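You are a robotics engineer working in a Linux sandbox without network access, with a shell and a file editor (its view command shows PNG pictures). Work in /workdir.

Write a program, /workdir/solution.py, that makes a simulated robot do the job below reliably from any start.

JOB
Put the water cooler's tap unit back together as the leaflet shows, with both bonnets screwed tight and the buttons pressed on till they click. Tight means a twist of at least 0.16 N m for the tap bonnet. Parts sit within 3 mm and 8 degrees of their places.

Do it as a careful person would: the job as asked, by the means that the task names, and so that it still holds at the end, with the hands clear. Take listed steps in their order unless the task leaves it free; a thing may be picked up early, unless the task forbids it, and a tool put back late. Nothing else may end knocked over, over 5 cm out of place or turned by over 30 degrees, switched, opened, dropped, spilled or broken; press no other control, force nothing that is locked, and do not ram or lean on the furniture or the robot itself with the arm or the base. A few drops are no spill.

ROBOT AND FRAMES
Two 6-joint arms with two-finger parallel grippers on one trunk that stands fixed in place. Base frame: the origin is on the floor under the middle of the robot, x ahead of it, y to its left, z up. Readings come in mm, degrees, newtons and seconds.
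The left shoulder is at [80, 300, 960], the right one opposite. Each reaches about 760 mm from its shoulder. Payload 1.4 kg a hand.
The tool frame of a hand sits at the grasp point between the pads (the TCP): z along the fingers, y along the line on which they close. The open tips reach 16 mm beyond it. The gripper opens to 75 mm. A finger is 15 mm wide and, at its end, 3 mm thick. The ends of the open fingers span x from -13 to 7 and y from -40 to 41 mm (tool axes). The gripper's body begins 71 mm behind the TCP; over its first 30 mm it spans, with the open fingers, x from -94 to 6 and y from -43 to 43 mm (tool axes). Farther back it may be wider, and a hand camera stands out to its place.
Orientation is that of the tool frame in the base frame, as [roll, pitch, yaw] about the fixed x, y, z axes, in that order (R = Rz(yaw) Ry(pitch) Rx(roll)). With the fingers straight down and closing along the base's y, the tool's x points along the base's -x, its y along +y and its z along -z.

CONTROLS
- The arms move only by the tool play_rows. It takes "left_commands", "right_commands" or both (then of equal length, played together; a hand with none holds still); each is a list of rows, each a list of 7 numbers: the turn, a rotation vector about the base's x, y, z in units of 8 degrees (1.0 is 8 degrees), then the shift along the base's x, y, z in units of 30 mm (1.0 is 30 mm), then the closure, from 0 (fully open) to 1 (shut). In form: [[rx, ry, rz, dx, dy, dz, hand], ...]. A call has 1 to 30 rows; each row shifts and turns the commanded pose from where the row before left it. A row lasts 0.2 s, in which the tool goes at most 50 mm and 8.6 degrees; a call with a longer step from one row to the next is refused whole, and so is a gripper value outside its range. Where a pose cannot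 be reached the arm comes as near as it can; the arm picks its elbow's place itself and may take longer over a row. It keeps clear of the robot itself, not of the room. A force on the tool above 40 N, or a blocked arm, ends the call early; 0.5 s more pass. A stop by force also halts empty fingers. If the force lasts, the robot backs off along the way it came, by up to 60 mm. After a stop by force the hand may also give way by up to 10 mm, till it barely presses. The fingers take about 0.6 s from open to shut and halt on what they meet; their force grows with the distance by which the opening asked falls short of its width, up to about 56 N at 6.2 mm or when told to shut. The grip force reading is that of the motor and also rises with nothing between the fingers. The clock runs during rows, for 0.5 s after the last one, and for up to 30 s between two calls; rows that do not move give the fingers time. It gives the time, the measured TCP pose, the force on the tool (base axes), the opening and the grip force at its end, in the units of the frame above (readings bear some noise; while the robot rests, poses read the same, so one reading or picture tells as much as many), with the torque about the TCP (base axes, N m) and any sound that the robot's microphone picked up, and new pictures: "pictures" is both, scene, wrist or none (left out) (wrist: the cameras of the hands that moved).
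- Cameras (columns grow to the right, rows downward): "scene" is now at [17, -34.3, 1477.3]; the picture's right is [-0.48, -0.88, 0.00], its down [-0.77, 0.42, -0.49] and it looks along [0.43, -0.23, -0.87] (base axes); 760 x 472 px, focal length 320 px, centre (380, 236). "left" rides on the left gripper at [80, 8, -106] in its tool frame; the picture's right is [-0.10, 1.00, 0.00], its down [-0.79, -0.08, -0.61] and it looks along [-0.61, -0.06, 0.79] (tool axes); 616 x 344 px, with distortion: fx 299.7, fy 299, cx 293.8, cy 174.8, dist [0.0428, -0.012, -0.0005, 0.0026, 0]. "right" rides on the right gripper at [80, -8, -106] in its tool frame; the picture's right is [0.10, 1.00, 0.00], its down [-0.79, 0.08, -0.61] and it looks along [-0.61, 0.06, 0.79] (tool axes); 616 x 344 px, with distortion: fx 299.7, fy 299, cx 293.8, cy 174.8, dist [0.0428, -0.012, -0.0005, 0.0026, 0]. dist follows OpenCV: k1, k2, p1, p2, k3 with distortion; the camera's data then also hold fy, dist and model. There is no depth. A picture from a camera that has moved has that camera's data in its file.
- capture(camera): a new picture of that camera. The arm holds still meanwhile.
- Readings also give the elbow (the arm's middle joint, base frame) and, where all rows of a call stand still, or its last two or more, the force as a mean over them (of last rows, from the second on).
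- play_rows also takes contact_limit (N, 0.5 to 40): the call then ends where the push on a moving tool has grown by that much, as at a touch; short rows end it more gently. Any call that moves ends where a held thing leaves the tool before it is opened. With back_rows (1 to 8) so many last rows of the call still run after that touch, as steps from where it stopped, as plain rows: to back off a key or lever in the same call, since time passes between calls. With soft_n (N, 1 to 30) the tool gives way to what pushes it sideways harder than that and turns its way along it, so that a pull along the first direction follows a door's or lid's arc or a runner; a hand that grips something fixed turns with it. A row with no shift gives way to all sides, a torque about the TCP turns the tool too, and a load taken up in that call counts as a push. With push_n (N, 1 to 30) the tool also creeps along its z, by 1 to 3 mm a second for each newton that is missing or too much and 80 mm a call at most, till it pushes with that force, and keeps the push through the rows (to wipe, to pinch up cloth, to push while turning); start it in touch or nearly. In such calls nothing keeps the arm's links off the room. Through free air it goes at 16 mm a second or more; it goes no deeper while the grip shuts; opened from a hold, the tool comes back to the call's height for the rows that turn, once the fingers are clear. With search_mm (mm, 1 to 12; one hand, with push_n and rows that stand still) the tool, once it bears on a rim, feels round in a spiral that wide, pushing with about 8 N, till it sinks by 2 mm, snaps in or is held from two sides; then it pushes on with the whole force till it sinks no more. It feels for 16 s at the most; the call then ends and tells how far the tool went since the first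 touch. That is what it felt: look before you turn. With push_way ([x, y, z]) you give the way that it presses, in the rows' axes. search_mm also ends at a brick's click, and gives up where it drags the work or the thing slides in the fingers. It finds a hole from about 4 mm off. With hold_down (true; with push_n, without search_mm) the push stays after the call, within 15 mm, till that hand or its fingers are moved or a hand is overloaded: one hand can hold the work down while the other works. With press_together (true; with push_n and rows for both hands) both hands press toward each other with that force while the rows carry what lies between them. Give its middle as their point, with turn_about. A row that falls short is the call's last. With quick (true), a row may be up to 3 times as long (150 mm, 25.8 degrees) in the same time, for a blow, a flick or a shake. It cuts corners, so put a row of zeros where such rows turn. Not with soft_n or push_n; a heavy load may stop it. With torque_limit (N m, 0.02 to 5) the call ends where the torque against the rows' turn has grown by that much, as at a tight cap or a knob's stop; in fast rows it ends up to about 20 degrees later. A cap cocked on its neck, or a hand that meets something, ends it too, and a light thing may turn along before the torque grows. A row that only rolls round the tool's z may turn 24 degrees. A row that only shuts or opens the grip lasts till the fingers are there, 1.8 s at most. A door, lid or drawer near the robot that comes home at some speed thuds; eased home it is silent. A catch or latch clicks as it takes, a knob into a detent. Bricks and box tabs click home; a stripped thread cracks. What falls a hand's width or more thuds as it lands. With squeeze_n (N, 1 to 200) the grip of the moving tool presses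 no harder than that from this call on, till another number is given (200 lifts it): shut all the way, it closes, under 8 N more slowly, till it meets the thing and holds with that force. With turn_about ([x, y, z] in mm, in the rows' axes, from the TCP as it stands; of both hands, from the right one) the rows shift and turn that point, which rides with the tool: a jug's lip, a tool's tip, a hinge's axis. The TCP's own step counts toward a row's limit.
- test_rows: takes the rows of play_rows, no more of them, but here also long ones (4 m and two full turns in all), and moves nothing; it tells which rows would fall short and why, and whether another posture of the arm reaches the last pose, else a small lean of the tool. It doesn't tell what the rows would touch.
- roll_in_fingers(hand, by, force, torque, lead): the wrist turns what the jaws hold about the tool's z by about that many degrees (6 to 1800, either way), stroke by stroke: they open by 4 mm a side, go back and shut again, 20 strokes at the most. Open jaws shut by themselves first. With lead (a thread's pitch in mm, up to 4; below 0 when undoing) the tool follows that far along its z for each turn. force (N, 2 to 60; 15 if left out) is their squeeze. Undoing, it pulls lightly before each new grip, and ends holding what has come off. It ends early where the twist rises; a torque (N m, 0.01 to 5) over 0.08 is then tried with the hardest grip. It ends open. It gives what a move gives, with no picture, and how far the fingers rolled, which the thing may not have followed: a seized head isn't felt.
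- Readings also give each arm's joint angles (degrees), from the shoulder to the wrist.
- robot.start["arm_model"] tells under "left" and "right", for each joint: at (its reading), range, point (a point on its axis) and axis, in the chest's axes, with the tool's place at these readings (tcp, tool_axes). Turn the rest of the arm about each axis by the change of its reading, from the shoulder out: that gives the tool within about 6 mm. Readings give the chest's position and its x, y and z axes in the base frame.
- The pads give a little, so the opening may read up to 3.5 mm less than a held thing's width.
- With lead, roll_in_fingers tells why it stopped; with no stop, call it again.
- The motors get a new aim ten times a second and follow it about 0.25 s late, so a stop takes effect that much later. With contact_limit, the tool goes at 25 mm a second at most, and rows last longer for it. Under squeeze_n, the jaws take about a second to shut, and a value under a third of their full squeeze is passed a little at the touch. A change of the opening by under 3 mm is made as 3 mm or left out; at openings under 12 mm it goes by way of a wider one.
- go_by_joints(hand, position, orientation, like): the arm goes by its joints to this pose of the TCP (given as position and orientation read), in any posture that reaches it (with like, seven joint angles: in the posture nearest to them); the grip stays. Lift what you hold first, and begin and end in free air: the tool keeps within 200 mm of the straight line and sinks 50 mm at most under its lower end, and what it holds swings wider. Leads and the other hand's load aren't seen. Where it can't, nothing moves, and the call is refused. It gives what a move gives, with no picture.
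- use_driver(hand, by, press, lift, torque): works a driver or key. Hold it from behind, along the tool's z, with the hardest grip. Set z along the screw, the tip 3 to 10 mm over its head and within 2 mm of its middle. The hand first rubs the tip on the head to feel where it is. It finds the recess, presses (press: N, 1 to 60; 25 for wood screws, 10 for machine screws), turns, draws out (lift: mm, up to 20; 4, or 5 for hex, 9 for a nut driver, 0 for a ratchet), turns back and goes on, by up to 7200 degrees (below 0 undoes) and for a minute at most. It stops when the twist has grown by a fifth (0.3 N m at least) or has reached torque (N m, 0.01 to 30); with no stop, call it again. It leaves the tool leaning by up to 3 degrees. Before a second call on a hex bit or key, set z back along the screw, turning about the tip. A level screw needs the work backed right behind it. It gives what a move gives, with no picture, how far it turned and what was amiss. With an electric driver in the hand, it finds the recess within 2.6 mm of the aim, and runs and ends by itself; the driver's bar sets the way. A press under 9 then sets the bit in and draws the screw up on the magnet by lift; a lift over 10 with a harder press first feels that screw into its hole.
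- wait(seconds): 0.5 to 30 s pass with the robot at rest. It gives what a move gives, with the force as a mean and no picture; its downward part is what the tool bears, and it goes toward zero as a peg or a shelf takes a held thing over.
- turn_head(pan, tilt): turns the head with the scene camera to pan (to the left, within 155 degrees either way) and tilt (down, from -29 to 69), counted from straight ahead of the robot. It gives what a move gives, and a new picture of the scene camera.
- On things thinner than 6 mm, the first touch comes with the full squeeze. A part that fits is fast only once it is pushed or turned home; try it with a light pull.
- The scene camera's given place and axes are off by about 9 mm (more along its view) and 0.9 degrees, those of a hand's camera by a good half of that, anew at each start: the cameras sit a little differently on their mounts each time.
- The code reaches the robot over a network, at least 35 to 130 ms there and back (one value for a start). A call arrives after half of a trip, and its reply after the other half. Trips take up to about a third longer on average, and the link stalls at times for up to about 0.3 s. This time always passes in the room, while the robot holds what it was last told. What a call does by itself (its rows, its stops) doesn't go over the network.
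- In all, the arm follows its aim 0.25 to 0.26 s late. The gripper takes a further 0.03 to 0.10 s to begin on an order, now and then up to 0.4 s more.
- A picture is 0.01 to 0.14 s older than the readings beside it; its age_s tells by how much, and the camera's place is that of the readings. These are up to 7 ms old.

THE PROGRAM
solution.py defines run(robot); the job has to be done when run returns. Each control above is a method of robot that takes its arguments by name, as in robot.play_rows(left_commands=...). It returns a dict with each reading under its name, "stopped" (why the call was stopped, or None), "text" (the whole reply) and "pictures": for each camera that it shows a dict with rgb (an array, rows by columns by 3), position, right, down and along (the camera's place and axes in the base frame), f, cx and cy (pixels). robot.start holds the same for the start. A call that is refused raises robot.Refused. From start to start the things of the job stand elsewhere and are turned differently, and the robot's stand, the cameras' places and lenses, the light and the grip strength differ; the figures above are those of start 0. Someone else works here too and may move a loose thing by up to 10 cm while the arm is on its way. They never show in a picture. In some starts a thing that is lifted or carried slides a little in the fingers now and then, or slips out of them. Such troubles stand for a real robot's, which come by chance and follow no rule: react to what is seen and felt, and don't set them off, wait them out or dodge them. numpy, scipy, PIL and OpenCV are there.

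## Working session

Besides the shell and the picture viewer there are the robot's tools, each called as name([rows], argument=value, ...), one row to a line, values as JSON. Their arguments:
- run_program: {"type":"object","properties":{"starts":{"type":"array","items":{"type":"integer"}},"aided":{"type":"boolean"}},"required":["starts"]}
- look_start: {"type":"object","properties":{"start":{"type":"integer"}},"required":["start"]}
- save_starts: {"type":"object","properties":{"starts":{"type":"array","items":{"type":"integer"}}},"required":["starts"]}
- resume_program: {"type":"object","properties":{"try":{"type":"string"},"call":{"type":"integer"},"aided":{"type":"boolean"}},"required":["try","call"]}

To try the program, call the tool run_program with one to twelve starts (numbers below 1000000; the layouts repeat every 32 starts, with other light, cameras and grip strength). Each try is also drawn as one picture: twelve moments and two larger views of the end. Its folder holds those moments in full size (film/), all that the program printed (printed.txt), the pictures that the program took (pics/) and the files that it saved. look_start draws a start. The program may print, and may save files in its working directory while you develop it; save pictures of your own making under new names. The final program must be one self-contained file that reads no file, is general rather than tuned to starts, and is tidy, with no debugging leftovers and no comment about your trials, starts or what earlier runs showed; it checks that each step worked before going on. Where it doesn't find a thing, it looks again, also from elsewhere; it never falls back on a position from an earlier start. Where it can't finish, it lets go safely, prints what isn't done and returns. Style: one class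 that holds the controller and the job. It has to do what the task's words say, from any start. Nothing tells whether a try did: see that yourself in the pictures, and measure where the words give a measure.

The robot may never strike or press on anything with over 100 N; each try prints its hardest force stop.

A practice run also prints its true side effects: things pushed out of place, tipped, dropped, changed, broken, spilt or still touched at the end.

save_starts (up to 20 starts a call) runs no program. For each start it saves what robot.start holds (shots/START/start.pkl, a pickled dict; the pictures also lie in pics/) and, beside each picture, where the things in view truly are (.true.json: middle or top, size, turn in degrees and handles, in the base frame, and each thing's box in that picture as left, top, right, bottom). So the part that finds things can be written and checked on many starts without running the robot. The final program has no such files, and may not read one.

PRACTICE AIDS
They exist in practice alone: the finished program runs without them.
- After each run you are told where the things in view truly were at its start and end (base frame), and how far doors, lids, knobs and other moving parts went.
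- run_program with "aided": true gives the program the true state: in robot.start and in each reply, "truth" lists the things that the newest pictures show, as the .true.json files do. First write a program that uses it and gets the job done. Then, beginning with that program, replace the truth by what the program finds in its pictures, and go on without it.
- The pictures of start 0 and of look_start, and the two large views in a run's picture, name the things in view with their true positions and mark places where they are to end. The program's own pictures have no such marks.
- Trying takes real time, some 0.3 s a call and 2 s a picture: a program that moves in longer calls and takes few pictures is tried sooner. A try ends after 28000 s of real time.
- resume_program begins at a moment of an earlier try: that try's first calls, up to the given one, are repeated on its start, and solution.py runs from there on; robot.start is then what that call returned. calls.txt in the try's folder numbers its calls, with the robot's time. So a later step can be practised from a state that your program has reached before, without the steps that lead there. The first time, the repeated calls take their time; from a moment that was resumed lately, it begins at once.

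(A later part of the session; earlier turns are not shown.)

```bash
cd /workdir && cat src/d_move.py
```

```text
    # ------------------------------------------------------------ room to move

    def obstacles(self, hand, without=()):
        """All that this hand's arm must not touch."""
        boxes = [bounds(self.where(self.mat), TABLE_TOP), bounds(np.eye(4), HEAD_POST)]
        for thing in self.things:
            if thing.known and thing.parent is not hand and not any(thing is other for other in without):
                frame = self.where(thing)
                boxes += [bounds(frame, piece.corners) for piece in thing.model.walls]
        other = self.other(hand)
        for centre, radius in zip(arm_balls(self.links(other)), ARM_BALLS[:, 4]):
            boxes.append(bounds(shift(*centre), lathe((radius, -radius), (radius, radius), sides=4)))
        return np.array(boxes)

    def other(self, hand):
        return self.hands[hand is self.hands[0]]

    def hand_points(self, opening, load=None, grasp=None):
        """Surface of the hand and its load in the tool's frame, each point with the room it needs."""
        tip, rest, palm = self.skins['hand']
        finger = np.vstack([tip, rest]) + [0, opening / 2, 0, 0]
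        points = [finger, finger * [1, -1, 1, 1], palm]
        if load is not None:
            surface = carry(self.local(load) if grasp is None else grasp, self.skins[load.kind])
            points.append(np.pad(surface, ((0, 0), (0, 1))))
        return np.vstack(points)

    def clearance(self, hand, joints, points, obstacles, enough=40.0):
        frames = self.links(hand, joints)
        arm = (distances(obstacles, arm_balls(frames)[3:]) - ARM_BALLS[3:, 4]).min()
        middle = (points[:, :3].min(0) + points[:, :3].max(0)) / 2
        size = np.linalg.norm(points[:, :3] - middle, axis=1).max()
        near = distances(obstacles, carry(frames[-1], [middle]))[:, 0] < size + enough
        if arm < 0 or not near.any():
            return min(arm, enough)
        return min(arm, enough, (distances(obstacles[near], carry(frames[-1], points[:, :3])) - points[:, 3]).min())

    def reach(self, hand, frame):
        """True joint angles for a tool pose, or None."""
        joints = backward(self.base(hand), frame)
        return joints if self.spare(hand, joints, frame) > 0 else None

    def spare(self, hand, joints, frame):
        """Degrees left to a joint's limit, or to where a straight elbow makes the readings useless."""
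        left = slack(joints - self.joint_error(hand))
        if left > 0:
            unshifted = backward(hand.shoulder, frame)
            straighter, other = sorted((unshifted[2], joints[2]))
            left = min(left, slack(unshifted) + 2 * DEG, 15 * DEG + 1.3 * straighter - other)
        return left / DEG

    def way_is_free(self, hand, start, goal, points, obstacles, margins):
        """Walks a straight line of joint angles in strides that the clearance allows."""
        sweep = max(np.abs(goal - start) @ [750, 750, 500, 320, 250, 130], 1)
        share = 0
        while share < 1:
            need = min(margins[0] + 0.08 * share * sweep, margins[1] + 0.08 * (1 - share) * sweep, 22)
            room = self.clearance(hand, start + share * (goal - start), points, obstacles, 70)
            if room < need:
                return False
            share += max(1.5 * (room - need), 12) / sweep
        return True

    def find_way(self, hand, goal):
        """Corners of a free way from the present joint angles to the goal, or None."""
        start, obstacles = self.true_joints(hand), self.obstacles(hand)
        points, random = self.hand_points(hand.opening, hand.held), np.random.default_rng(1)
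        ends = [self.clearance(hand, joints, points, obstacles) - 3 for joints in (start, goal)]
        if self.way_is_free(hand, start, goal, points, obstacles, ends):
            return [goal]
        trees = [[([start], ends[0])], [([goal], ends[1])]]
        for attempt in range(800):
            mine, theirs = trees[attempt % 2], trees[1 - attempt % 2]
            path, margin = mine[random.integers(len(mine)) if attempt > 20 else 0]
            if attempt // 2 % 2:
                via = path[-1] + random.uniform(0, 0.7) * (theirs[0][0][0] - path[-1])
                via += random.normal([0, -14, -8, 0, 0, 0], [12, 14, 14, 20, 12, 15]) * DEG * random.uniform(0.3, 1.6)
            else:
                step = random.normal([-50, 0, 55], [45, 35, 55]) * random.uniform(0.5, 1.6)
                via = backward(self.base(hand), shift(*step) @ self.links(hand, path[-1])[-1])
            if (slack(via - self.joint_error(hand)) < DEG or self.clearance(hand, via, points, obstacles) < 25
                    or not self.way_is_free(hand, path[-1], via, points, obstacles, (margin, 22))):
                continue
            mine.append((path + [via], 22))
            for rest, last in sorted(theirs, key=lambda node: len(node[0]) + np.linalg.norm(node[0][-1] - via))[:4]:
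                if self.way_is_free(hand, via, rest[-1], points, obstacles, (22, last)):
                    way = path + [via] + rest[::-1]
                    return (way[::-1] if attempt % 2 else way)[1:]
        return None

    # ------------------------------------------------------------ moving

    def set_up_motion(self, start):
        def padded(points, room):
            return np.pad(points, ((0, 0), (0, 1)), constant_values=room)

        tip, *rest = FINGERS[0].pieces
        self.skins = {kind: skin(model.walls, 10 if model.radius > 50 else 6) for kind, model in SHAPES.items()}
        self.skins['hand'] = padded(skin([tip], 4), 0), padded(skin(rest, 10), 1), padded(skin(PALM.pieces + STALK.pieces, 12), 2)
        for hand in self.hands:
            hand.command, hand.closure = self.tool_reading(hand, start), 0.0
            hand.sag, hand.friction = np.zeros(6), FRICTION.copy()
        self.reply, self.sounds = start, ''

    def take_reply(self, reply):
        self.reply = reply
        self.sounds += str(reply.get('heard', ''))
        for hand in self.hands:
            self.note_posture(hand, self.tool_reading(hand, reply), reply[hand.name + '_opening'])
        return reply

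    def play(self, hand, aims, **options):
        """Sends joint aims as rows. Returns whether all of them ran."""
        steps, last = [], backward(hand.shoulder, hand.command)
        for aim in aims:
            count = int(np.nan_to_num(np.abs(aim - last) @ [750, 750, 500, 250, 200, 320]) / 100) + 1
            steps += list(np.linspace(np.where(np.isnan(last), aim, last), aim, count + 1)[1:])
            last = aim
        rows = []
        for aim in steps:
            frame = forward(hand.shoulder, aim)[-1]
            row = np.r_[rotation_vector(frame @ inverse(hand.command)) / DEG / 8, (frame - hand.command)[:3, 3] / 30]
            parts = int(max(np.linalg.norm(row[:3]), np.linalg.norm(row[3:]) / 1.5)) + 1
            rows += [[*map(float, row / parts), hand.closure]] * parts
            hand.command = frame
        for first in range(0, len(rows), 30):
            reply = self.take_reply(self.robot.play_rows(**{hand.name + '_commands': rows[first:first + 30]}, **options))
            if reply['stopped'] or 'commanded pose is now' in reply['text'] or 'out of reach' in reply['text']:
                hand.command = self.tool_reading(hand, reply)
                return False
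        return True

    def follow(self, hand, path, learn=0.4, lead=0, **options):
        """Runs along true joint angles, leading each joint by its friction, its play and the force wanted."""
        path = np.array([self.true_joints(hand), *path])
        steps = np.diff(path, axis=0)
        way = np.tanh(steps / (0.03 * DEG)) * (np.ptp(path, axis=0) > 0.1 * DEG)
        aims = path[1:] - self.joint_error(hand) + hand.sag + way * hand.friction + lead
        aims = (aims + way * BACKLASH + np.abs(way) * hand.lash).clip(JOINT_LOW - 2 * DEG, JOINT_HIGH + 2 * DEG)
        done, last = self.play(hand, aims, **options), steps[-3:].sum(0)
        if done:
            hand.lash = np.where(np.abs(last) > 0.8 * DEG, -np.sign(last) * BACKLASH, hand.lash)
        if done and learn:
            lag = aims[-1] - hand.joints - hand.sag - way[-1] * hand.friction
            lag = lag.clip(-DEG, DEG) * (np.abs(way[-1]) > 0.9)
            hand.sag += learn * lag
            hand.friction = (hand.friction + 0.12 * lag * way[-1]).clip(0.4 * FRICTION, 2.2 * FRICTION)
        return done

    def travel(self, hand, frame):
        """Goes to a tool pose by a free way. Returns whether it got there."""
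        goal = self.reach(hand, frame)
        return goal is not None and self.go(hand, goal)

    def go(self, hand, joints):
        way = self.find_way(hand, joints)
        if way is None:
            return False
        path, last = [], self.true_joints(hand)
        for corner in way:
            count = int(np.abs(corner - last) @ [750, 750, 500, 250, 200, 320] / (45 if hand.held else 70)) + 2
            eased = (1 - np.cos(np.linspace(0, np.pi, count + 1)[1:, None])) / 2
            path, last = path + list(last + (0.6 * eased + 0.4 * np.linspace(0, 1, count + 1)[1:, None]) * (corner - last)), corner
        return self.follow(hand, path, learn=0.6)

    def line(self, hand, goal, start=None, about=(0, 0, 0), stride=6.0):
        """Joint angles along a straight line of a point on the tool."""
        start = self.where(hand) if start is None else start
        first, last = carry(start, about), carry(goal, about)
        spin = rotation_vector(goal @ inverse(start))
        count = int(max(np.linalg.norm(last - first), 90 * np.linalg.norm(spin)) / stride) + 1
        return [backward(self.base(hand), pose(turn(share * spin) @ start, first + share * (last - first))
                         @ shift(*-np.array(about))) for share in np.linspace(0, 1, count + 1)[1:]]

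    def glide(self, hand, goal, about=(0, 0, 0), stride=6.0, **options):
        path = self.line(hand, goal, about=about, stride=stride)
        return not np.isnan(path).any() and self.follow(hand, path, **options)

    def miss(self, hand, goal, about):
        here = self.where(hand)
        return np.r_[rotation_vector(goal @ inverse(here)), carry(goal, about) - carry(here, about)]

    def nudge(self, hand, goal, about, allowed, **options):
        """Small move with as few joints as will do, since each joint that slips adds its own error."""
        joints, scale = self.true_joints(hand), np.array(allowed) * [DEG, DEG, DEG, 1, 1, 1]
        frames = self.links(hand, joints)
        rates = joint_twists(frames, carry(frames[-1], about)) / scale[:, None]
        wanted, options_by_cost = self.miss(hand, goal, about) / scale, []
        for pattern in range(1, 64):
            used = pattern >> np.arange(6) & 1 > 0
            step = np.zeros(6)
            step[used] = np.linalg.lstsq(rates[:, used], wanted, rcond=1e-4)[0]
            scatter = used * np.where(np.abs(step) < 0.25 * DEG, 0.17, 0.12) * DEG
            cost = ((rates @ step - wanted) ** 2).sum() + ((rates * scatter) ** 2).sum()
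            options_by_cost.append((cost + 100 * (slack(hand.joints + step) < -DEG), pattern, step))
        step = min(options_by_cost)[2]
        count = int(np.linalg.norm(wanted[3:] * scale[3:]) / 5) + 1
        return self.follow(hand, joints + np.linspace(0, 1, count + 1)[1:, None] * step, **options)

    def settle(self, hand, goal, about=(0, 0, 0), allowed=(1, 1, 1.5, 0.7, 0.7, 1), tries=8, **options):
        """Nudges till the tool's turn (degrees) and a point's place miss by no more than allowed."""
        scale = np.array(allowed) * [DEG, DEG, DEG, 1, 1, 1]
        for attempt in range(tries + 1):
            miss = np.abs(self.miss(hand, goal, about) / scale).max()
            if miss < 1 + 0.06 * attempt:
                return True
            if attempt == tries or not self.nudge(hand, goal, about, allowed, **options):
                return False

    def set_opening(self, hand, opening, **options):
        hand.closure = float(np.clip(1 - opening / 75, 0, 1))
        rows = [[0.0] * 6 + [hand.closure]] * 2
        return self.take_reply(self.robot.play_rows(**{hand.name + '_commands': rows}, **options))

    def look(self, camera):
        return self.open_view(camera.name, self.robot.capture(camera=camera.name)['pictures'][camera.name])

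    def press(self, hand, force, point, **options):
        """Pushes down at a point of the tool by bending the soft joints."""
        joints = self.true_joints(hand)
        ramp = np.linspace(0.2, 1, 6)[:, None] * self.bend(hand, joints, force, point)
        return self.follow(hand, [joints] * len(ramp), learn=0, lead=ramp, **options)

    def bend(self, hand, joints, force, point):
        frames = self.links(hand, joints)
        return -force * joint_twists(frames, carry(frames[-1], point))[5] / STIFFNESS

    def let_up(self, hand):
        self.follow(hand, [self.true_joints(hand)] * 2, learn=0)

    @staticmethod
    def insist(condition, trouble):
        if not condition:
            raise RuntimeError(trouble)

    def park(self, hand):
        joints = np.array([40 * hand.side, 3, 88, 72, 0, 0]) * DEG
        if np.abs(hand.joints - joints).max() > 5 * DEG:
            self.insist(self.go(hand, joints + self.joint_error(hand)), f'the {hand.name} hand did not get out of the way')
```

```bash
cd /workdir && cat src/f_job.py
```

```text
    # ------------------------------------------------------------ looking

    def observe(self, hand, target, prefer, ranges=(220, 290, 370), room=30, keep_clear=()):
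        """Brings a hand's camera to see the target clear of the fingers, along a line that prefer rates high."""
        if hand.opening < 70:
            self.set_opening(hand, 75)
        obstacles, points = np.array([*self.obstacles(hand), *keep_clear]), self.hand_points(hand.opening)
        camera, options = self.local(hand.camera), []
        ray = camera[:3, :3] @ unit(np.array([0, -0.18, 1]))
        for distance, lean, swing in product(ranges, range(-24, 61, 12), range(-60, 61, 15)):
            axes = tool_axes(azimuth(target - hand.shoulder) + swing * DEG, lean * DEG)
            frame = pose(axes, target - carry(axes, camera[:3, 3] + distance * ray))
            joints = backward(self.base(hand), frame)
            if self.spare(hand, joints, frame) > 4:
                ease = 1 - 0.05 * joints[4] ** 2 - 0.05 * joints[5] ** 2 - max(55 - joints[2] / DEG, 0) / 100
                options.append((prefer(carry(axes, ray)) * ease / distance ** 0.7, frame, joints))
        failures = 0
        for _, frame, joints in sorted(options, key=lambda option: -option[0]):
            sight = np.linspace((frame @ camera)[:3, 3], target, 60)[:-8]
            if distances(obstacles, sight).min() > 4 and self.clearance(hand, joints, points, obstacles, 70) > room:
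                failures += 1
                if self.travel(hand, frame) or failures == 3:
                    break
        return failures and np.abs(self.miss(hand, frame, PAD)[3:]).max() < 30

    def recheck(self, views, thing, others=()):
        """Fits a thing where it should be and, if that fits badly, where it may have slid to.

        Returns whether the pictures show it.
        """
        need, before = self.least_support(thing), (self.state, self.doubt.copy())
        support = self.fit(views, [thing, *others], need)
        if not 0 <= support < need + 0.25:
            return support > 0
        after, (self.state, self.doubt) = (self.state, self.doubt), before
        if thing is self.unit:
            self.loosen(thing, (0, 0, 3), (5, 5, 0))
            if views[0].camera.parent.arm:
                drift = views[0].camera.parent.states[6:12]
                self.doubt[drift, drift] += (2 * DRIFT) ** 2
        elif thing.parent.arm:
            self.loosen(thing, (2, 8, 2), (4, 0.4, 4), PAD)
        elif thing.parent is self.unit:
            self.loosen(thing, (6, 6, 2), (2, 2, 4))
        else:
            self.loosen(thing, (0, 0, 10), (8, 8, 0), carry(self.local(thing), thing.model.middle))
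        better = max(support, need) + 0.12
        if self.fit(views, [thing, *others], better, 2) >= better:
            return True
        self.state, self.doubt = after
        return support >= need

    @staticmethod
    def least_support(thing):
        return 0.35 if thing.name in ('pan', 'spring') else 0.5

    def sight(self, hand):
        """Takes a picture and places the camera by the unit and mat."""
        view = self.look(hand.camera)
        if hand.opening > 4 and not hand.held:
            self.fit([view], hand.fingers)
        self.recheck([view], self.unit, [self.mat])
        return view

    def study(self, part, hands, guide=None):
        """Fits a part to fresh pictures of these hands' cameras. Returns whether they show it."""
        views = [self.sight(hand) for hand in hands]
        if guide:
            self.fit(views, [guide], self.least_support(guide))
        return self.recheck(views, part)

    def look_from_head(self):
        for hand in self.hands:
            self.park(hand)
        return self.open_view('scene', self.take_reply(self.robot.turn_head(pan=0, tilt=58))['pictures']['scene'])

    def look_down(self, target, ranges):
        """Charted pictures, one or none, of a place on the table from above."""
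        for hand in sorted(self.hands, key=lambda hand: -hand.side * target[1]):
            self.park(self.other(hand))
            if not hand.held and self.observe(hand, target, lambda ray: ray[2] ** 2, ranges):
                return [self.chart(self.sight(hand))]
        return []

    def calibrate(self, hand):
        """Learns an arm's errors from pictures of the unit."""
        good = 0
        for x, y, slope in ((-60, 40, 0.6), (0, 0, 0.85), (-40, 90, 0.5), (-100, 0, 0.8), (-60, -40, 0.7)):
            target = carry(self.where(self.unit), [x, y * hand.side, 70])
            if self.observe(hand, target, lambda ray: 1 - abs(ray[2] + slope), (310, 380), 35 if good else 60):
                view = self.look(hand.camera)
                self.fit([view], hand.fingers)
                good += self.fit([view], [self.unit, self.mat], 0.76, 12) >= 0.76
                if good == 2:
                    return
        self.insist(good, f'the {hand.name} camera did not find the unit')

    def survey(self):
        """Finds the unit, the arms' errors and the parts."""
        for _ in range(3):
            overview = self.look_from_head()
            if self.find_mat(overview):
                break
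        self.loosen(self.mat, 0, (6, 6, 0))
        views = []
        for hand in self.hands:
            self.park(self.other(hand))
            self.calibrate(hand)
        for side, (x, y) in product((-1, 1), SURVEY_SPOTS):
            views += self.look_down(carry(self.where(self.mat), [x, y * side, 10]), (310, 380))
        views.append(self.overview())
        for part in self.parts:
            found = self.locate(views, part, RESTS[part.kind][:1])
            if found and found[0][0] > 1.5 and part.kind != 'bonnet':
                self.lay(part, found[0][1], 3, 1.5)
            else:
                self.inspect(views, part, found, RESTS[part.kind][:1])
        for part in self.parts:
            if not part.known:
                self.hunt(part, views)
        self.surveyed = True

    def inspect(self, views, part, found, rests):
        """Looks closely at likely places of a part, and adds the pictures to the views."""
        for _, frame in found:
            close = [] if part.known else self.look_down(carry(frame, part.model.middle), (210, 260, 320))
            views += close
            if close:
                self.confirm(close[0], part, frame, rests)

    def overview(self):
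        view = self.look_from_head()
        self.recheck([view], self.unit, [self.mat])
        return self.chart(view)

    def hunt(self, part, views=()):
        """Looks for a part from more and more places, beginning where it was last seen."""
        mat, last, views = self.where(self.mat), self.where(part)[:3, 3], [*views] or [self.overview()]
        spots = [carry(mat, [x, y * side, 10]) for x, y in SURVEY_SPOTS + SPARE_SPOTS for side in (1, -1)]
        spots = sorted([last * [1, 1, 0] + (TABLE + 10) * Z, *spots], key=lambda spot: np.linalg.norm(spot - last))
        for first in range(0, len(spots), 3):
            for spot in spots[first:first + 3]:
                views += self.look_down(spot, (310, 380))
            self.inspect(views, part, self.locate(views, part, RESTS[part.kind]), RESTS[part.kind])
            if part.known:
                return

    # ------------------------------------------------------------ taking and laying down

    def approach(self, hand, part, hold, opening):
        """Brings the open fingers round a part, looking at it on the way."""
        def goal(distance):
            return self.backed_off(self.where(part) @ hold, distance)

        self.park(self.other(hand))
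        self.set_opening(hand, opening)
        self.insist(self.travel(hand, goal(75)) or self.travel(hand, goal(50)), f'found no way to the {part.name}')
        planned = goal(0)
        for distance in (30, 8, 0):
            if part.parent is self.mat:
                self.loosen(part, 0, (0.5, 0.5, 0))
            if not self.study(part, [hand]) and part.parent is self.mat:
                part.known, doubted, part.doubted = distance < 30, part.doubted, True
                self.insist(doubted, f'the {part.name} has moved')
            self.insist(part.known and np.linalg.norm((goal(0) - planned)[:3, 3]) < 10, f'the {part.name} has moved')
            self.insist(not distance or self.glide(hand, goal(distance)), f'the way to the {part.name} is blocked')
            self.settle(hand, goal(distance), PAD, (2, 2, 2, 1.5, 1.5, 1.5) if distance else (1.5, 1.5, 1.5, 0.8, 0.8, 0.8), 5)
        self.insist(np.abs(self.miss(hand, goal(0), PAD)[3:]).max() < 3, f'the hand did not reach the {part.name}')

    def grips(self, hand, width):
        return max(width - 4.5, 1) < hand.opening < width + 2

    def shut(self, hand, part, grasp):
        self.set_opening(hand, 0, squeeze_n=SQUEEZE[part.kind])
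        if not self.grips(hand, grasp.width) or SQUEEZE[part.kind] < 200:
            self.set_opening(hand, 0)
        if not self.grips(hand, grasp.width):
            self.set_opening(hand, grasp.width + 2 * GAP)
            self.insist(False, f'the fingers missed the {part.name}')

    def take(self, move):
        hand, part, grasp = move.hand, move.part, move.grasp
        self.approach(hand, part, move.spin @ grasp.hold, grasp.width + 2 * self.gap())
        self.shut(hand, part, grasp)
        if part.parent is self.mat:
            part.home, part.doubted = self.local(part), False
        off = inverse(self.where(hand)) @ self.where(part) @ move.spin @ grasp.hold
        centred = pose(turn(Y * rotation_vector(off)[1]), carry(off, PAD) * [1, 0, 1]) @ shift(*-PAD)
        self.put(part, hand, self.where(hand) @ centred @ inverse(grasp.hold), (0.7, 1.5, 0.7), (0.6, 0.25, 0.6), PAD)
        hand.held, hand.move = part, move
        self.carry_on(move, self.glide(hand, shift(z=20) @ self.where(hand)))
        self.glide(hand, self.backed_off(self.where(hand), 30))
        self.carry_on(move, True)
        self.study(part, [hand])

    def carry_on(self, move, arrived):
        """Checks a stage of a carry, and allows for a little sliding in the fingers."""
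        self.insist(self.grips(move.hand, move.grasp.width), f'the {move.part.name} slipped out')
        self.insist(arrived, f'the way with the {move.part.name} is blocked')
        self.loosen(move.part, (0.2, 1, 0.2), (0.4, 0.05, 0.4), PAD)

    def destination(self, move):
        """Where the part is to go. A seat follows the part that it rests on or slides over."""
        if move.side is None:
            return self.where(self.mat) @ move.target
        frame = np.eye(4)
        if move.guide:
            guide = self.local(move.guide)
            top = carry(guide, Z * move.guide.model.corners[:, 2].max())
            frame = shift(top[0], top[1] - move.side * TAP_SPACING) @ turn(Z * azimuth(guide[:3, 0]) * (not move.side))
        return self.where(self.unit) @ frame @ move.aside @ move.target

    def goal(self, move, height):
        return shift(z=height) @ self.destination(move) @ inverse(self.local(move.part))

    def foot(self, move):
        return self.local(move.part)[:3, 3]

    def height(self, move):
        return self.where(move.part)[2, 3] - self.destination(move)[2, 3]

    def release(self, move, frame, parent, turns, shifts):
        """Opens the fingers round a part that is then expected at frame, and draws back."""
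        hand = move.hand
        self.put(move.part, parent, frame, turns, shifts)
        hand.held = None
        self.set_opening(hand, move.grasp.width + 2 * GAP - 2)
        self.insist(self.glide(hand, self.backed_off(self.where(hand), 50)), 'the hand did not get clear')

    def lay_down(self, move):
        hand, part = move.hand, move.part
        self.park(self.other(hand))
        self.carry_on(move, self.travel(hand, self.goal(move, 40)))
        self.study(part, [hand])
        self.carry_on(move, self.glide(hand, self.goal(move, 10)))
        self.study(part, [hand])
        self.settle(hand, self.goal(move, 4), PAD, (1.5, 1.5, 3, 3, 3, 1), 4)
        self.lower(move, -0.5, 3)
        level = self.destination(move)
        self.release(move, shift(*(self.where(part) - level)[:2, 3]) @ level, self.mat, (0, 0, 3), (2, 2, 0.2))
        self.study(part, [hand])

    # ------------------------------------------------------------ seating

    def watch(self, move):
        """Looks at the part and its seat with both hands' cameras. The grille hides too much of the pan."""
        return self.study(move.part, self.hands, None if move.part.kind == 'grille' else move.guide)

    def post_observer(self, move):
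        hand, target = move.hand, self.destination(move)[:3, 3] + Z * min(SEATS[move.part.kind][1], 30)
        across, steep = unit(carry(self.where(hand), PAD) - self.where(hand.camera)[:3, 3]), not move.side
        keep_clear = [bounds(self.goal(move, 0), piece.corners) for piece in PALM.pieces + STALK.pieces]
        self.observe(self.other(hand), target, lambda ray: (1 - (ray @ across) ** 2) * np.hypot(*ray[:2]) ** 0.5
                     * (min(-ray[2], 0.7) if steep else 1), keep_clear=keep_clear)

    def align(self, move, height):
        """Holds the part over its seat, till fresh pictures no longer change the aim."""
        allowed = (0.5, 1.5, 0.3, 0.5, 0.4, 1.2) if move.part.model.radius > 50 else (1.5, 1.5, 8, 0.35, 0.35, 1.2)
        for attempt in range(5):
            before = self.miss(move.hand, self.goal(move, height), self.foot(move))
            self.watch(move)
            change = self.miss(move.hand, self.goal(move, height), self.foot(move)) - before
            self.settle(move.hand, self.goal(move, height), self.foot(move), allowed)
            if np.hypot(*change[3:5]) < 0.7 and np.hypot(*before[3:5]) < 2:
                break

    @staticmethod
    def allowance(move, play):
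        return 2, 2, 0.5 if move.part.model.radius > 50 else 8, play, play, 1.2

    def lower(self, move, height, play=0.5):
        """Sinks the part in short steps, which keeps the push light, till it is at height or sinks no more."""
        stalls = 0
        while stalls < 2 and self.height(move) > height + 0.6:
            before = self.height(move)
            goal = self.goal(move, max(before - 4.5, height - 1 - stalls))
            self.nudge(move.hand, goal, self.foot(move), self.allowance(move, play), learn=0)
            self.insist(self.grips(move.hand, move.grasp.width), f'the {move.part.name} slipped out')
            stalls = stalls + 1 if self.height(move) > before - 0.7 else 0

    def feel(self, move):
        """Slides a part that stays on a rim round its aim with a light push. Returns whether it sank in."""
        hand, foot, rim = move.hand, self.foot(move), self.height(move)
        across = self.where(hand)[:3, 1] * [1, 1, 0]
        for along, aside in FEELS:
            goal = shift(*along * np.cross(across, Z) + aside * across) @ self.goal(move, self.height(move))
            push = self.bend(hand, self.true_joints(hand), 4 if move.part.kind == 'bonnet' else 2.5, foot)
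            self.nudge(hand, goal, foot, self.allowance(move, 0.5), learn=0, lead=push)
            self.insist(self.grips(hand, move.grasp.width), f'the {move.part.name} slipped out')
            if self.height(move) < rim - 2.3:
                move.aside = shift(*-self.miss(hand, self.goal(move, 0), foot)[3:5] / 2) @ move.aside
                return True
        self.let_up(hand)
        return False

    def insert(self, move):
        """Lowers a part till it has entered its seat, feeling for the way in wherever it catches."""
        for _ in range(3):
            self.lower(move, 0)
            if self.height(move) < ENTERED[move.part.kind] or not self.feel(move):
                break
        return self.height(move) < ENTERED[move.part.kind]

    def tuck(self, move):
        """Draws a tilted tray part forward till its low edge is at the rim, so that it falls in squarely."""
        allowed = (1, 2, 0.3, 0.5, 0.6, 1) if move.part.model.radius > 50 else (2, 2, 8, 0.5, 0.5, 1)
        for pull in (1, 2):
            move.aside[0, 3] = -pull * TUCKS[move.part.kind]
            self.settle(move.hand, self.goal(move, max(self.height(move), 0.5)), self.foot(move), allowed, 2, learn=0)
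            self.watch(move)
            if self.low_edge(move)[:, 0].max() < 0.7:
                break

    def low_edge(self, move):
        """For each end of a held part, how far its lowest front point is behind and above its place."""
        corners = move.part.model.corners[move.part.model.corners[:, 2] < 3]
        home = self.destination(move) @ inverse(move.aside @ move.target) @ seat(move.part.kind, move.side)
        placed = carry(inverse(home) @ self.where(move.part), corners)
        left = placed[:, 1] > placed[:, 1].mean()
        return np.array([placed[left].min(0), placed[~left].min(0)])[:, ::2] - corners.min(0)[::2]

    def is_home(self, move):
        """Whether a held part has clicked, or has sunk into its seat at both ends."""
        if move.part.kind == 'button':
            return 'snap' in self.sounds
        behind, above = self.low_edge(move).T
        return above.max() < HOME[move.part.kind] and -4 < behind.min() <= behind.max() < (1.2 if move.part.kind in TUCKS else 4)

    def mate(self, move):
        """Brings a held part home, trying again a little aside where it stays on a rim."""
        hand, part, depth = move.hand, move.part, SEATS[move.part.kind][1]
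        self.park(self.other(hand))
        self.carry_on(move, any(self.travel(hand, self.goal(move, depth + rise)) for rise in (22, 14, 7)))
        self.study(part, [hand])
        self.carry_on(move, self.glide(hand, self.goal(move, depth + 6)))
        self.post_observer(move)
        for _ in range(4):
            move.aside, self.sounds = shift(1.2 * TUCKS.get(part.kind, 0)), ''
            self.align(move, depth + 3)
            if part.kind == 'bonnet':
                self.lower(move, 22, 1)
                self.align(move, 20)
            for force in PRESSES.get(part.kind, ()) if self.insert(move) else ():
                if 'snap' not in self.sounds:
                    self.press(hand, force, self.foot(move))
            self.let_up(hand)
            self.loosen(self.unit, (0, 0, 0.2), (0.3, 0.3, 0))
            self.doubt[hand.states[6:12], hand.states[6:12]] += BACKLASH ** 2
            if move.guide:
                self.loosen(move.guide, (0, 0, 0.1), (0.3, 0.3, 0))
            self.carry_on(move, True)
            self.tuck(move) if part.kind in TUCKS else self.watch(move)
            if self.is_home(move):
                return
            self.carry_on(move, self.glide(hand, shift(z=depth + 5 - self.height(move)) @ self.where(hand), learn=0))
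        self.insist(False, f'the {part.name} did not go home')

    def misplacement(self, part, side):
        """How far a part is from its seat: sideways and upward in mm, and its tilt in degrees."""
        off = inverse(self.where(self.unit) @ seat(part.kind, side)) @ self.where(part)
        middle = carry(off, part.model.middle) - part.model.middle
        return np.array([np.hypot(*middle[:2]), middle[2], np.arccos(min(off[2, 2], 1)) / DEG])

    def leave_seated(self, move):
        """Lets go of a part on its seat and checks that it sits."""
        part, frame = move.part, self.where(self.unit) @ seat(move.part.kind, move.side)
        big = part.model.radius > 50
        self.release(move, frame, self.unit, (2, 1.5, 0.5) if big else (3, 3, 0), (0.8, 0.8, 1.5))
        seen = self.watch(move)
        if not seen:
            self.observe(move.hand, frame[:3, 3] + 15 * Z, lambda ray: 1 - abs(ray[2] + 0.6))
            part.known = self.study(part, [move.hand])
        self.insist(part.known, f'the {part.name} fell off its seat')
        self.insist((self.misplacement(part, move.side) < SITS[part.kind]).all(), f'the {part.name} sits askew')
        if part.kind == 'pan':
            found = inverse(frame) @ self.where(part)
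            level = shift(*found[:2, 3].clip(-1.5, 1.5)) @ turn(Z * wrap(2 * azimuth(found[:3, 0])) / 2)
            self.put(part, self.unit, frame @ level, (0, 0, 0.3), (0.6, 0.6, 0.1))

    # ------------------------------------------------------------ screwing

    def twist(self, hand, part, angle, step, force, limit):
        """Turns the gripped bonnet clockwise, pressing it down. Gives the angle reached and whether it jammed."""
        axis, start = shift(*self.where(part)[:3, 3]), self.where(hand)
        path = [backward(self.base(hand), axis @ turn(-Z * turned) @ inverse(axis) @ start)
                for turned in np.linspace(0, angle, int(np.ceil(angle / DEG / step - 0.01)) + 1)]
        self.insist(not np.isnan(path).any(), 'the turn is out of reach')
        self.press(hand, force, PAD)
        bends = np.array([self.bend(hand, joints, force, PAD) for joints in path[1:]])
        done = self.follow(hand, path[1:], learn=0, lead=bends, torque_limit=limit)
        self.let_up(hand)
        return -rotation_vector(self.where(hand) @ inverse(start))[2], not done

    def start_thread(self, move):
        """Gives the bonnet its first turn as far as there is room, then lets go."""
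        hand, part = move.hand, move.part
        self.park(self.other(hand))
        axis, obstacles, angle = shift(*self.where(part)[:3, 3]), self.obstacles(hand), 0
        while angle < 60 * DEG and self.rate_pose(hand, axis @ turn(-Z * (angle + 10 * DEG)) @ inverse(axis) @ self.where(hand),
                                                  STROKE_OPENING, obstacles):
            angle += 10 * DEG
        if angle:
            self.twist(hand, part, angle, 2, 5, 0.2)
        self.release(move, self.where(self.unit) @ shift(z=7) @ seat('bonnet', move.side), self.unit, (1, 1, 0), (0.4, 0.4, 2))

    def screw(self, part, side):
        """Turns a bonnet down stroke by stroke, till a fresh grip can't turn it any farther."""
        hand, grasp, first, last = self.plan_strokes(part)

        def tool(spin):
            return shift(*self.where(part)[:3, 3]) @ turn(Z * spin) @ grasp.hold

        self.approach(hand, part, inverse(self.where(part)) @ tool(first), STROKE_OPENING)
        jammed, total = False, 0
        while total < 5.5 * 2 * np.pi:
            self.shut(hand, part, grasp)
            yaw = azimuth(self.local(self.unit)[:3, 0])
            if jammed:
                turned, tight = self.twist(hand, part, 12 * DEG, 0.6, 8, 0.28)
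            else:
                turned, tight = self.twist(hand, part, first - last, 3, 6, 0.18)
            total += max(turned, 20 * DEG)
            self.set_opening(hand, STROKE_OPENING)
            self.loosen(self.unit, (0, 0, 1.5 if jammed or tight else 0.3), (0.4, 0.4, 0), carry(self.local(self.unit), self.local(part)[:3, 3]))
            self.loosen(part, 0, (0, 0, 0.5))
            if jammed or tight:
                self.study(part, [hand])
            dragged = yaw - azimuth(self.local(self.unit)[:3, 0]) > 2 * DEG
            if (jammed and tight or dragged) and self.misplacement(part, side)[1] < 1.5:
                self.insist(self.glide(hand, self.backed_off(self.where(hand), 50)), 'the hand did not get clear')
                return
            jammed = tight and not jammed
            now = azimuth((self.where(hand) @ inverse(grasp.hold))[:3, 0])
            back = [backward(self.base(hand), tool(spin)) for spin in np.linspace(now, first, int(abs(first - now) / DEG / 6) + 2)[1:]]
            self.insist(not np.isnan(back).any() and self.follow(hand, back), 'the way round the bonnet is blocked')
            self.study(part, [hand])
            self.settle(hand, tool(first), PAD, (1.5, 1.5, 5, 0.8, 0.8, 1.5), 3)
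        self.insist(False, 'the bonnet does not get tight')

    # ------------------------------------------------------------ the job

    def recover(self):
        """After trouble: lays down what is still held and gets both hands clear."""
        for hand in self.hands:
            if hand.held and not self.grips(hand, hand.move.grasp.width):
                self.put(hand.held, self.mat, self.where(hand.held), 0, 0)
                hand.held.known, hand.held = False, None
            joints = self.true_joints(hand)
            if self.clearance(hand, joints, self.hand_points(hand.opening, hand.held), self.obstacles(hand)) < 15:
                self.glide(hand, shift(z=30) @ self.where(hand) if hand.held else self.backed_off(self.where(hand), 45), learn=0)
        for hand in self.hands:
            if hand.held:
                part, key = hand.held, (hand.name, hand.move.number)
                stops = (self.best_move(part, {key: (20, np.eye(4))}, self.ways_to_take(part, frame)) for frame in self.free_rests(part))
                stop = next(filter(None, stops), None)
                self.insist(stop, f'found no place to lay the {part.name} down')
                self.lay_down(stop)

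    def advance(self, name, side):
        """Makes one carry of a step. Returns whether the step is then done."""
        started = self.placed.get((name, side))
        if not started:
            parts = [part for part in self.parts if part.name == name and not any(part is other for other in self.placed.values())]
            for part in parts:
                if not part.known:
                    self.hunt(part)
            parts = [part for part in parts if part.parent is self.unit and part.known] or [part for part in parts if part.known]
            self.insist(parts, f'the {name} is not to be seen')
            for hand in self.hands:
                self.park(hand)
            move = self.plan(parts, side)
            self.take(move)
            if move.side is None:
                self.lay_down(move)
                return False
            move.guide = self.placed.get((GUIDES.get(move.part.kind), side))
            self.mate(move)
            self.start_thread(move) if name == 'bonnet' else self.leave_seated(move)
            self.placed[name, side] = move.part
        if name == 'bonnet':
            self.screw(self.placed[name, side], side)
        return True

    def install(self, name, side):
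        for _ in range(10):
            try:
                self.recover()
                if not self.surveyed:
                    self.survey()
                if self.advance(name, side):
                    return True
            except (RuntimeError, self.robot.Refused) as trouble:
                print(f'{name}: {trouble}; trying again')
        return False

    def __init__(self, robot):
        self.robot, self.placed, self.surveyed, self.leeway = robot, {}, False, 0
        self.set_up_beliefs(robot.start)
        self.set_up_motion(robot.start)

    def run(self):
        self.assemble(STEPS)

    def assemble(self, steps):
        for number, (name, side) in enumerate(steps):
            if not self.install(name, side):
                print('Not done:', ', '.join(name for name, _ in steps[number:]))
                break
        else:
            print('The tap unit is assembled.')
        try:
            self.recover()
            for hand in self.hands:
                self.park(hand)
        except (RuntimeError, self.robot.Refused) as trouble:
            print(f'At the end: {trouble}')
```

```bash
cd /workdir && cat src/e_find.py src/e_plan.py
```

```text
    # ------------------------------------------------------------ finding things

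    def find_mat(self, view):
        """Places the mat where its outline holds the most teal. Returns whether its edges fit there."""
        x, y = np.mgrid[0:1000:4, -800:800:4]
        pixels = self.pixels(view, np.dstack([x, y, np.full(x.shape, TABLE)])).reshape(*x.shape, 2)
        red, green, blue = np.moveaxis(sample(np.log(view.rgb.astype(np.float32) + 5), pixels), -1, 0)
        teal = (green - red > 0.2) & (np.abs(blue - green) < 0.6 * (green - red))
        size = np.ptp(MAT.corners, axis=0)[1::-1] / 4
        score = cv2.blur(teal.astype(np.float32), tuple(size.round().astype(int)), borderType=cv2.BORDER_CONSTANT)
        best = np.unravel_index(score.argmax(), x.shape)
        frame = shift(x[best] - MAT.middle[0], y[best], TABLE)
        self.put(self.mat, None, frame, (0, 0, 0.05), (12, 12, 0))
        self.put(self.unit, self.mat, frame, (0, 0, 0.1), (0.4, 0.4, 0))
        return score.max() > 0.3 and self.fit([view], [self.unit, self.mat], 0.6, 4) >= 0.6

    def chart(self, view):
        """Keeps a picture for searching: its camera's place over the mat, and the table as it shows it."""
        mat = self.where(self.mat)
        view.back, view.lens = inverse(self.where(view.camera)) @ mat, self.lens(view)
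        pixels = self.pixels(view, carry(mat, CHART)).reshape(*CHART.shape[:2], 2)
        free = in_picture(view.lens, pixels[1::3, 1::3], 3)
        free[free] = ~self.covered(view, carry(mat, CHART[1::3, 1::3][free]))
        free = cv2.resize(cv2.erode(free.astype(np.uint8), None), CHART.shape[1::-1], interpolation=cv2.INTER_NEAREST) > 0
        red, green, blue = cv2.split(np.log(cv2.GaussianBlur(view.rgb.astype(np.float32), (0, 0), 0.7) + 5))
        view.colours = cv2.merge([(red + green + blue) / 3, red - green, blue - (red + green) / 2])
        view.chart = sample(view.colours, pixels)
        on_mat = free & (np.abs(CHART - MAT.middle) < np.ptp(MAT.corners, axis=0) / 2 + 20 * Z).all(2)
        if on_mat.sum() > 300:
            view.camera.teal = np.median(view.chart[on_mat], axis=0)
        view.colours, view.chart = view.colours - view.camera.teal, view.chart - view.camera.teal
        sight = inverse(view.back)[:3, 3] - CHART
        view.weight = free * unit(sight)[..., 2] ** 4 * 1e5 / (sight ** 2).sum(2)
        return view

    @staticmethod
    def colour_misfit(colours, part):
        *colour, spread = COLOURS[part.name]
        return (((colours - np.float32(colour)) / np.float32([0.5, spread, spread])) ** 2).sum(-1)

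    def candidates(self, views, part, rest, allowed):
        """Poses at which the part's footprint has its colour and stands out from what is round it."""
        weight = sum(view.weight for view in views)
        chart = (sum(view.chart * view.weight[..., None] for view in views) / (weight[..., None] + 1e-9)).astype(np.float32)
        half, lying = int(part.model.radius / CELL) + 6, abs(rest[2, 2]) < 0.9
        yaws = np.arange(0, 180, 6 if part.model.radius > 50 else 20 if lying else 180) * DEG
        scores, seen = [], (weight > 0).astype(np.float32)
        for yaw in yaws:
            footprint = np.zeros((2 * half + 1,) * 2, np.float32)
            corners = carry(turn(Z * yaw) @ rest, part.model.corners)[:, 1::-1] / CELL + half
            cv2.fillConvexPoly(footprint, cv2.convexHull(corners.round().astype(np.int32)), 1)
            kernels = cv2.erode(footprint, None), cv2.dilate(footprint, None, iterations=5) - cv2.dilate(footprint, None)
            inside, around = (cv2.filter2D(chart, -1, k) / (cv2.filter2D(seen, -1, k)[..., None] + 1) for k in kernels)
            contrast = np.linalg.norm((inside - around) * np.float32([0.6, 1, 1]), axis=2)
            scores.append(np.sqrt(contrast) / (1 + self.colour_misfit(inside, part) / 8))
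        score, best = np.max(scores, axis=0) * allowed * seen, np.argmax(scores, axis=0)
        peaks = np.argwhere((score == cv2.dilate(score, None, iterations=5)) & (score > 0))
        peaks = peaks[np.argsort(-score[tuple(peaks.T)])[:12]]
        return [shift(*CHART[i, k, :2]) @ turn(Z * (yaws[best[i, k]] + flip)) @ rest
                for i, k in peaks for flip in (0, np.pi)[:1 + lying]]

    def verify(self, views, part, frame, stages=((2.0, 3, 2), (0.7, 3, 1))):
        """Slides a pose to where the part's edges fit all pictures best. Gives its merit and that pose.

        Each stage has a stride, a number of strides to either side and a blur.
        """
        model = part.model
        inner = np.vstack([0.55 * piece.corners + 0.45 * piece.middle for piece in model.pieces])
        turns = (-1, -0.5, 0, 0.5, 1) if abs(frame[2, 2]) < 0.9 or model.radius > 50 else (0,)
        for stride, count, blur in stages:
            middle, span = carry(frame, model.middle), range(-count, count + 1)
            steps = np.array(list(product(turns, span, span))) * [3 / model.radius, 1, 1] * stride
            merits, total, misfit, cell = np.zeros(len(steps)), 0.15, 0, chart_cell(middle)
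            for view in sorted(views, key=lambda view: -view.weight[cell])[:5]:
                weight, placed = np.sqrt(view.weight[cell]), view.back @ frame
                if not weight:
                    break
                marks = outline(model, view.lens, placed, max(2, model.radius / 10))
                marks = subset(marks, ~hidden(model.walls, inverse(placed)[:3, 3], marks.points, -0.25))
                pixels, ahead = (project(view.lens, carry(placed, marks.points + k * marks.way)) for k in (0, 0.1))
                bins = np.round(azimuth((ahead - pixels).T) * 8 / np.pi + 4).astype(int) % 8
                rates = pixel_rates(view.lens, shift(*-middle) @ inverse(view.back), carry(frame, marks.points) - middle)
                spots = (pixels + 0.5 + (rates[..., 2:5] @ steps.T).transpose(2, 0, 1)).astype(int).clip(0, view.lens.size - 1)
                merits += weight * self.blurred_maps(view, blur)[bins, spots[..., 1], spots[..., 0]].mean(1)
                colour = np.median(sample(view.colours, project(view.lens, carry(placed, inner))), axis=0)
                misfit += weight * min(self.colour_misfit(colour, part), 12)
                total += weight
            yaw, dx, dy = steps[merits.argmax()]
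            frame = shift(*middle + [dx, dy, 0]) @ turn(Z * yaw) @ shift(*-middle) @ frame
        return merits.max() / (total + misfit / 8), frame

    def locate(self, views, part, rests):
        """Looks for a part in charted pictures, where no other known thing is.

        Gives the two likeliest poses, each after its merit, which is over 1 for a plain sighting.
        """
        part.known, mat, coarse = False, self.where(self.mat), CHART[::2, ::2]
        taken = np.array([bounds(inverse(mat) @ self.where(thing), piece.corners)
                          for thing in self.things if thing.known for piece in thing.model.pieces])
        allowed = distances(taken, coarse.reshape(-1, 3)).min(0).reshape(coarse.shape[:2]) > 5
        allowed = allowed.repeat(2, 0).repeat(2, 1) & (CHART[..., 0] > TABLE_EDGE)
        frames = [frame for rest in rests for frame in self.candidates(views, part, rest, allowed)]
        found, need = [self.verify(views, part, frame) for frame in frames], 0.035 if part.model.radius > 50 else 0.06
        if max((merit for merit, _ in found), default=0) < 1.6 * need and part.model.radius < 30:
            tiles = CHART[8::17, 8::17][cv2.dilate(allowed.astype(np.uint8), None, iterations=8)[8::17, 8::17] > 0]
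            guesses = [shift(x, y) @ rests[0] for x, y, _ in tiles]
            if abs(rests[0][2, 2]) < 0.9:
                spots = [carry(frame, part.model.middle) for _, frame in sorted(found, key=lambda match: -match[0])[:6]]
                guesses = [shift(x, y) @ turn(Z * yaw * DEG) @ rests[0] for x, y, _ in spots for yaw in range(0, 360, 30)]
            rough = [self.verify(views, part, guess, ((2.5, 7, 2),))[1] for guess in guesses]
            found += [self.verify(views, part, frame, ((0.8, 3, 1),)) for frame in rough]
        best = []
        for merit, frame in sorted(found, key=lambda match: -match[0]):
            cell = chart_cell(carry(frame, part.model.middle))
            if allowed[cell] and merit > 0.45 * need and len(best) < 2:
                best.append((merit / need, mat @ frame))
                cv2.circle(allowed.view(np.uint8), (int(cell[1]), int(cell[0])), 15, 0, -1)
        return best

    def lay(self, part, frame, turns, shifts):
        """Believes that a part lies on the table at this pose."""
        middle = carry(inverse(self.where(self.mat)) @ frame, part.model.middle)
        self.put(part, self.mat, frame, (0, 0, turns), (shifts, shifts, 0.3), middle)

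    def confirm(self, view, part, frame, rests):
        """Tries a part's ways of lying round a likely place on a fresh picture. Returns whether one fits."""
        spot, options = carry(frame, part.model.middle) * [1, 1, 0] + TABLE * Z, [frame]
        for rest in rests:
            yaws = range(0, 360, 30) if abs(rest[2, 2]) < 0.9 else (0,)
            options += [shift(*spot) @ turn(Z * yaw * DEG) @ rest for yaw in yaws if part.model.radius < 50]
        supports = []
        for option in options:
            self.lay(part, option, 10, 5)
            supports.append(self.fit([view], [part], np.inf))
        self.lay(part, options[np.argmax(supports)], 10, 5)
        need = self.least_support(part) + 0.12
        part.known = (self.fit([view], [part], need, 3) >= need
                      and np.hypot(*(carry(self.where(part), part.model.middle) - spot)[:2]) < 15)
        return part.known

    # ------------------------------------------------------------ choosing grasps

    def rate_pose(self, hand, frame, opening, obstacles):
        """How much room and reach a tool pose leaves; None where it has too little."""
        joints = backward(self.base(hand), frame)
        spare = self.spare(hand, joints, frame)
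        if spare < 2:
            return None
        points = self.hand_points(opening)
        tips = points[:, 3] == 0
        tip = self.clearance(hand, joints, points[tips], obstacles, 4) + self.leeway / 3
        body = self.clearance(hand, joints, points[~tips], obstacles, 14) + self.leeway if tip > 0.5 else 0
        if body < 1:
            return None
        strain = 1.5 * joints[4] ** 2 + 0.5 * joints[5] ** 2 + max(55 - joints[2] / DEG, 0) / 8
        return tip + 2 * np.sqrt(body) + 1.5 * np.sqrt(min(spare, 16)) - strain

    @staticmethod
    def backed_off(tool, distance):
        """A tool pose drawn back between straight up and along the fingers."""
        return shift(*distance * unit(Z - tool[:3, 2])) @ tool

    def best_spin(self, hand, poses, hold, opening, rise, obstacles, twist=0):
        """Best of a part's poses for a grasp, with room to come, go and twist: its rating and that pose."""
        rated = [(self.rate_pose(hand, frame @ hold, opening, obstacles), frame) for frame in poses if (frame @ hold)[2, 2] < 0.2]
        for rating, frame in sorted((entry for entry in rated if entry[0] is not None), key=lambda entry: -entry[0]):
            tool = frame @ hold
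            steps = shift(z=rise) @ tool, self.backed_off(tool, 20), self.backed_off(tool, 50), frame @ turn(-Z * twist) @ hold
            if all(self.rate_pose(hand, step, opening, obstacles) is not None for step in steps):
                return rating, frame
        return None

    def equal_poses(self, part, frame):
        step = 180 if part.model.radius > 50 else 5 if self.leeway else 10
        return [frame @ turn(Z * spin * DEG) for spin in range(0, 360, step)]

    def ways_to_take(self, part, frame, bank=0):
        """Rating and spun pose by hand and grasp, for a part that lies at frame.

        With bank, the hand may come tipped sideways; the part rights itself between the closing pads.
        """
        ways = {}
        for hand in self.hands:
            obstacles = self.obstacles(hand, [part])
            for number, grasp in enumerate(GRASPS[part.kind]):
                poses = self.equal_poses(part, frame)
                for spun, angle in product(poses, (bank, -bank) if bank else ()):
                    pad, axis = carry(spun @ grasp.hold, PAD), unit(np.cross((spun @ grasp.hold)[:3, 1], Z))
                    poses.append(shift(*pad) @ turn(axis * angle * DEG) @ shift(*-pad) @ spun)
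                best = self.best_spin(hand, poses, grasp.hold, grasp.width + 2 * self.gap(), 15, obstacles)
                if best:
                    ways[hand.name, number] = best
        return ways

    def gap(self):
        return GAP - self.leeway / 3

    def ways_to_seat(self, part, side):
        """The same for its seat. What goes under the taps may be brought with its far side raised."""
        ways, home = {}, self.where(self.unit) @ seat(part.kind, side)
        edge, rise = part.model.corners[part.model.corners[:, 2] < 1, 0].max(), SEATS[part.kind][1] + 5
        for hand in self.hands:
            obstacles = self.obstacles(hand, [part])
            for tilt in TILTS.get(part.kind, (0,)):
                frame = home @ shift(-edge) @ turn(-Y * tilt * DEG) @ shift(edge)
                for number, grasp in enumerate(GRASPS[part.kind]):
                    best = self.best_spin(hand, self.equal_poses(part, frame), grasp.hold, grasp.width + 6, rise, obstacles,
                                          20 * DEG * (part.kind == 'bonnet'))
                    if best and best[0] - tilt / 4 > ways.get((hand.name, number), (-99,))[0]:
                        ways[hand.name, number] = best[0] - tilt / 4, best[1]
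        return ways

    def best_move(self, part, sources, targets, side=None):
        """The carry that suits both ends best, or None. It ends at a seat, or with no side on the mat."""
        moves = []
        for name, number in sorted(sources.keys() & targets.keys()):
            (first, source), (last, target) = sources[name, number], targets[name, number]
            grasp = GRASPS[part.kind][number]
            moves.append(SimpleNamespace(
                part=part, hand=self.hands[HANDS.index(name)], grasp=grasp, number=number, side=side, guide=None,
                spin=inverse(self.where(part)) @ source, aside=np.eye(4),
                target=inverse(self.where(self.mat if side is None else self.unit)) @ target,
                rating=min(first, last) + 0.2 * (first + last) + grasp.merit))
        return max(moves, key=lambda move: move.rating, default=None)

    def free_rests(self, part):
        """Poses in which a part can be laid down on the mat, clear of everything else."""
        mat = self.where(self.mat)
        obstacles = np.array([bounds(self.where(thing), piece.corners) for thing in self.things
                              if thing.known and thing is not part for piece in thing.model.pieces])
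        grid = np.array([[x, y, 8] for x in range(-180, 20, 20) for y in range(-340, 341, 20)], float)
        room = np.minimum(distances(obstacles, carry(mat, grid)).min(0), part.model.radius + 60)
        merit = room - 0.08 * np.linalg.norm(carry(mat, grid)[:, :2] - [400, 0], axis=1)
        if part.home is not None:
            yield mat @ part.home
        for _ in range(4):
            spot = grid[merit.argmax()]
            merit[np.linalg.norm(grid - spot, axis=1) < 130] = -np.inf
            for rest in RESTS[part.kind]:
                turned = part.model.radius > 50 or abs(rest[2, 2]) < 0.9
                for yaw in range(0, 180 if part.model.radius > 50 else 360, 45) if turned else (0,):
                    frame = mat @ shift(*spot[:2]) @ turn(Z * yaw * DEG) @ rest
                    points = carry(frame, self.skins[part.kind])
                    if points[:, 2].min() < TABLE + 3 and distances(obstacles, points).min() > 12:
                        yield frame

    def plan_detour(self, part, sources, targets):
        """First carry of a way to the seat over one or two stops on the mat, or None."""
        stops, options = [], []
        for frame in self.free_rests(part):
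            ways = self.ways_to_take(part, frame)
            first, last = self.best_move(part, sources, ways), self.best_move(part, ways, targets)
            stops.append((first, ways, last))
            if first and last:
                options.append((min(first.rating, last.rating), first))
                if options[-1][0] > 17 or len(options) > 5:
                    break
        if not options:
            for (first, ways, _), (_, others, last) in product(stops, stops):
                between = first and last and self.best_move(part, ways, others)
                if between:
                    options.append((min(first.rating, between.rating, last.rating), first))
        return max(options, key=lambda option: option[0], default=(0, None))[1]

    def plan(self, parts, side):
        """The next carry towards getting one of these parts onto its seat; a tight one only for want of better."""
        bank, options = BANKS.get(parts[0].kind, 0), []
        for self.leeway, bank, penalty in ((0, 0, 0), (0, bank, 2), (3, bank, 7)):
            targets = self.ways_to_seat(parts[0], side)
            sources = [self.ways_to_take(part, self.where(part), bank) for part in parts]
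            moves = [self.best_move(part, ways, targets, side) for part, ways in zip(parts, sources)]
            move = max(filter(None, moves), key=lambda move: move.rating, default=None)
            for part, ways in zip(parts, sources):
                move = move or (ways and self.plan_detour(part, ways, targets))
            if move:
                options.append((move.rating - penalty, self.leeway, move))
                if move.rating > 9:
                    break
        self.insist(options, f'found no way to grasp the {parts[0].name} and seat it')
        _, self.leeway, move = max(options, key=lambda option: option[0])
        return move

    def plan_strokes(self, part):
        """Hand, grasp and range of spins with which an upright bonnet can be turned farthest."""
        frame, spins, options = shift(*self.where(part)[:3, 3]), np.arange(-120, 121, 5) * DEG, []
        for hand in self.hands:
            obstacles = self.obstacles(hand, [part])
            for grasp in (grasp for grasp in GRASPS[part.kind] if 50 <= grasp.lean <= 80):
                tools = [frame @ turn(Z * spin) @ grasp.hold for spin in spins]
                ratings = np.array([self.rate_pose(hand, tool, STROKE_OPENING, obstacles) or 0 for tool in tools])
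                for low, count in product(range(len(spins)), range(4, 19, 2)):
                    span = ratings[low:low + count + 1]
                    if len(span) > count and span.min() > 8:
                        options.append((count + span.min() + grasp.merit, hand, grasp, spins[low + count], spins[low]))
        self.insist(options, 'found no room to turn the bonnet')
        return max(options, key=lambda option: option[0])[1:]
```

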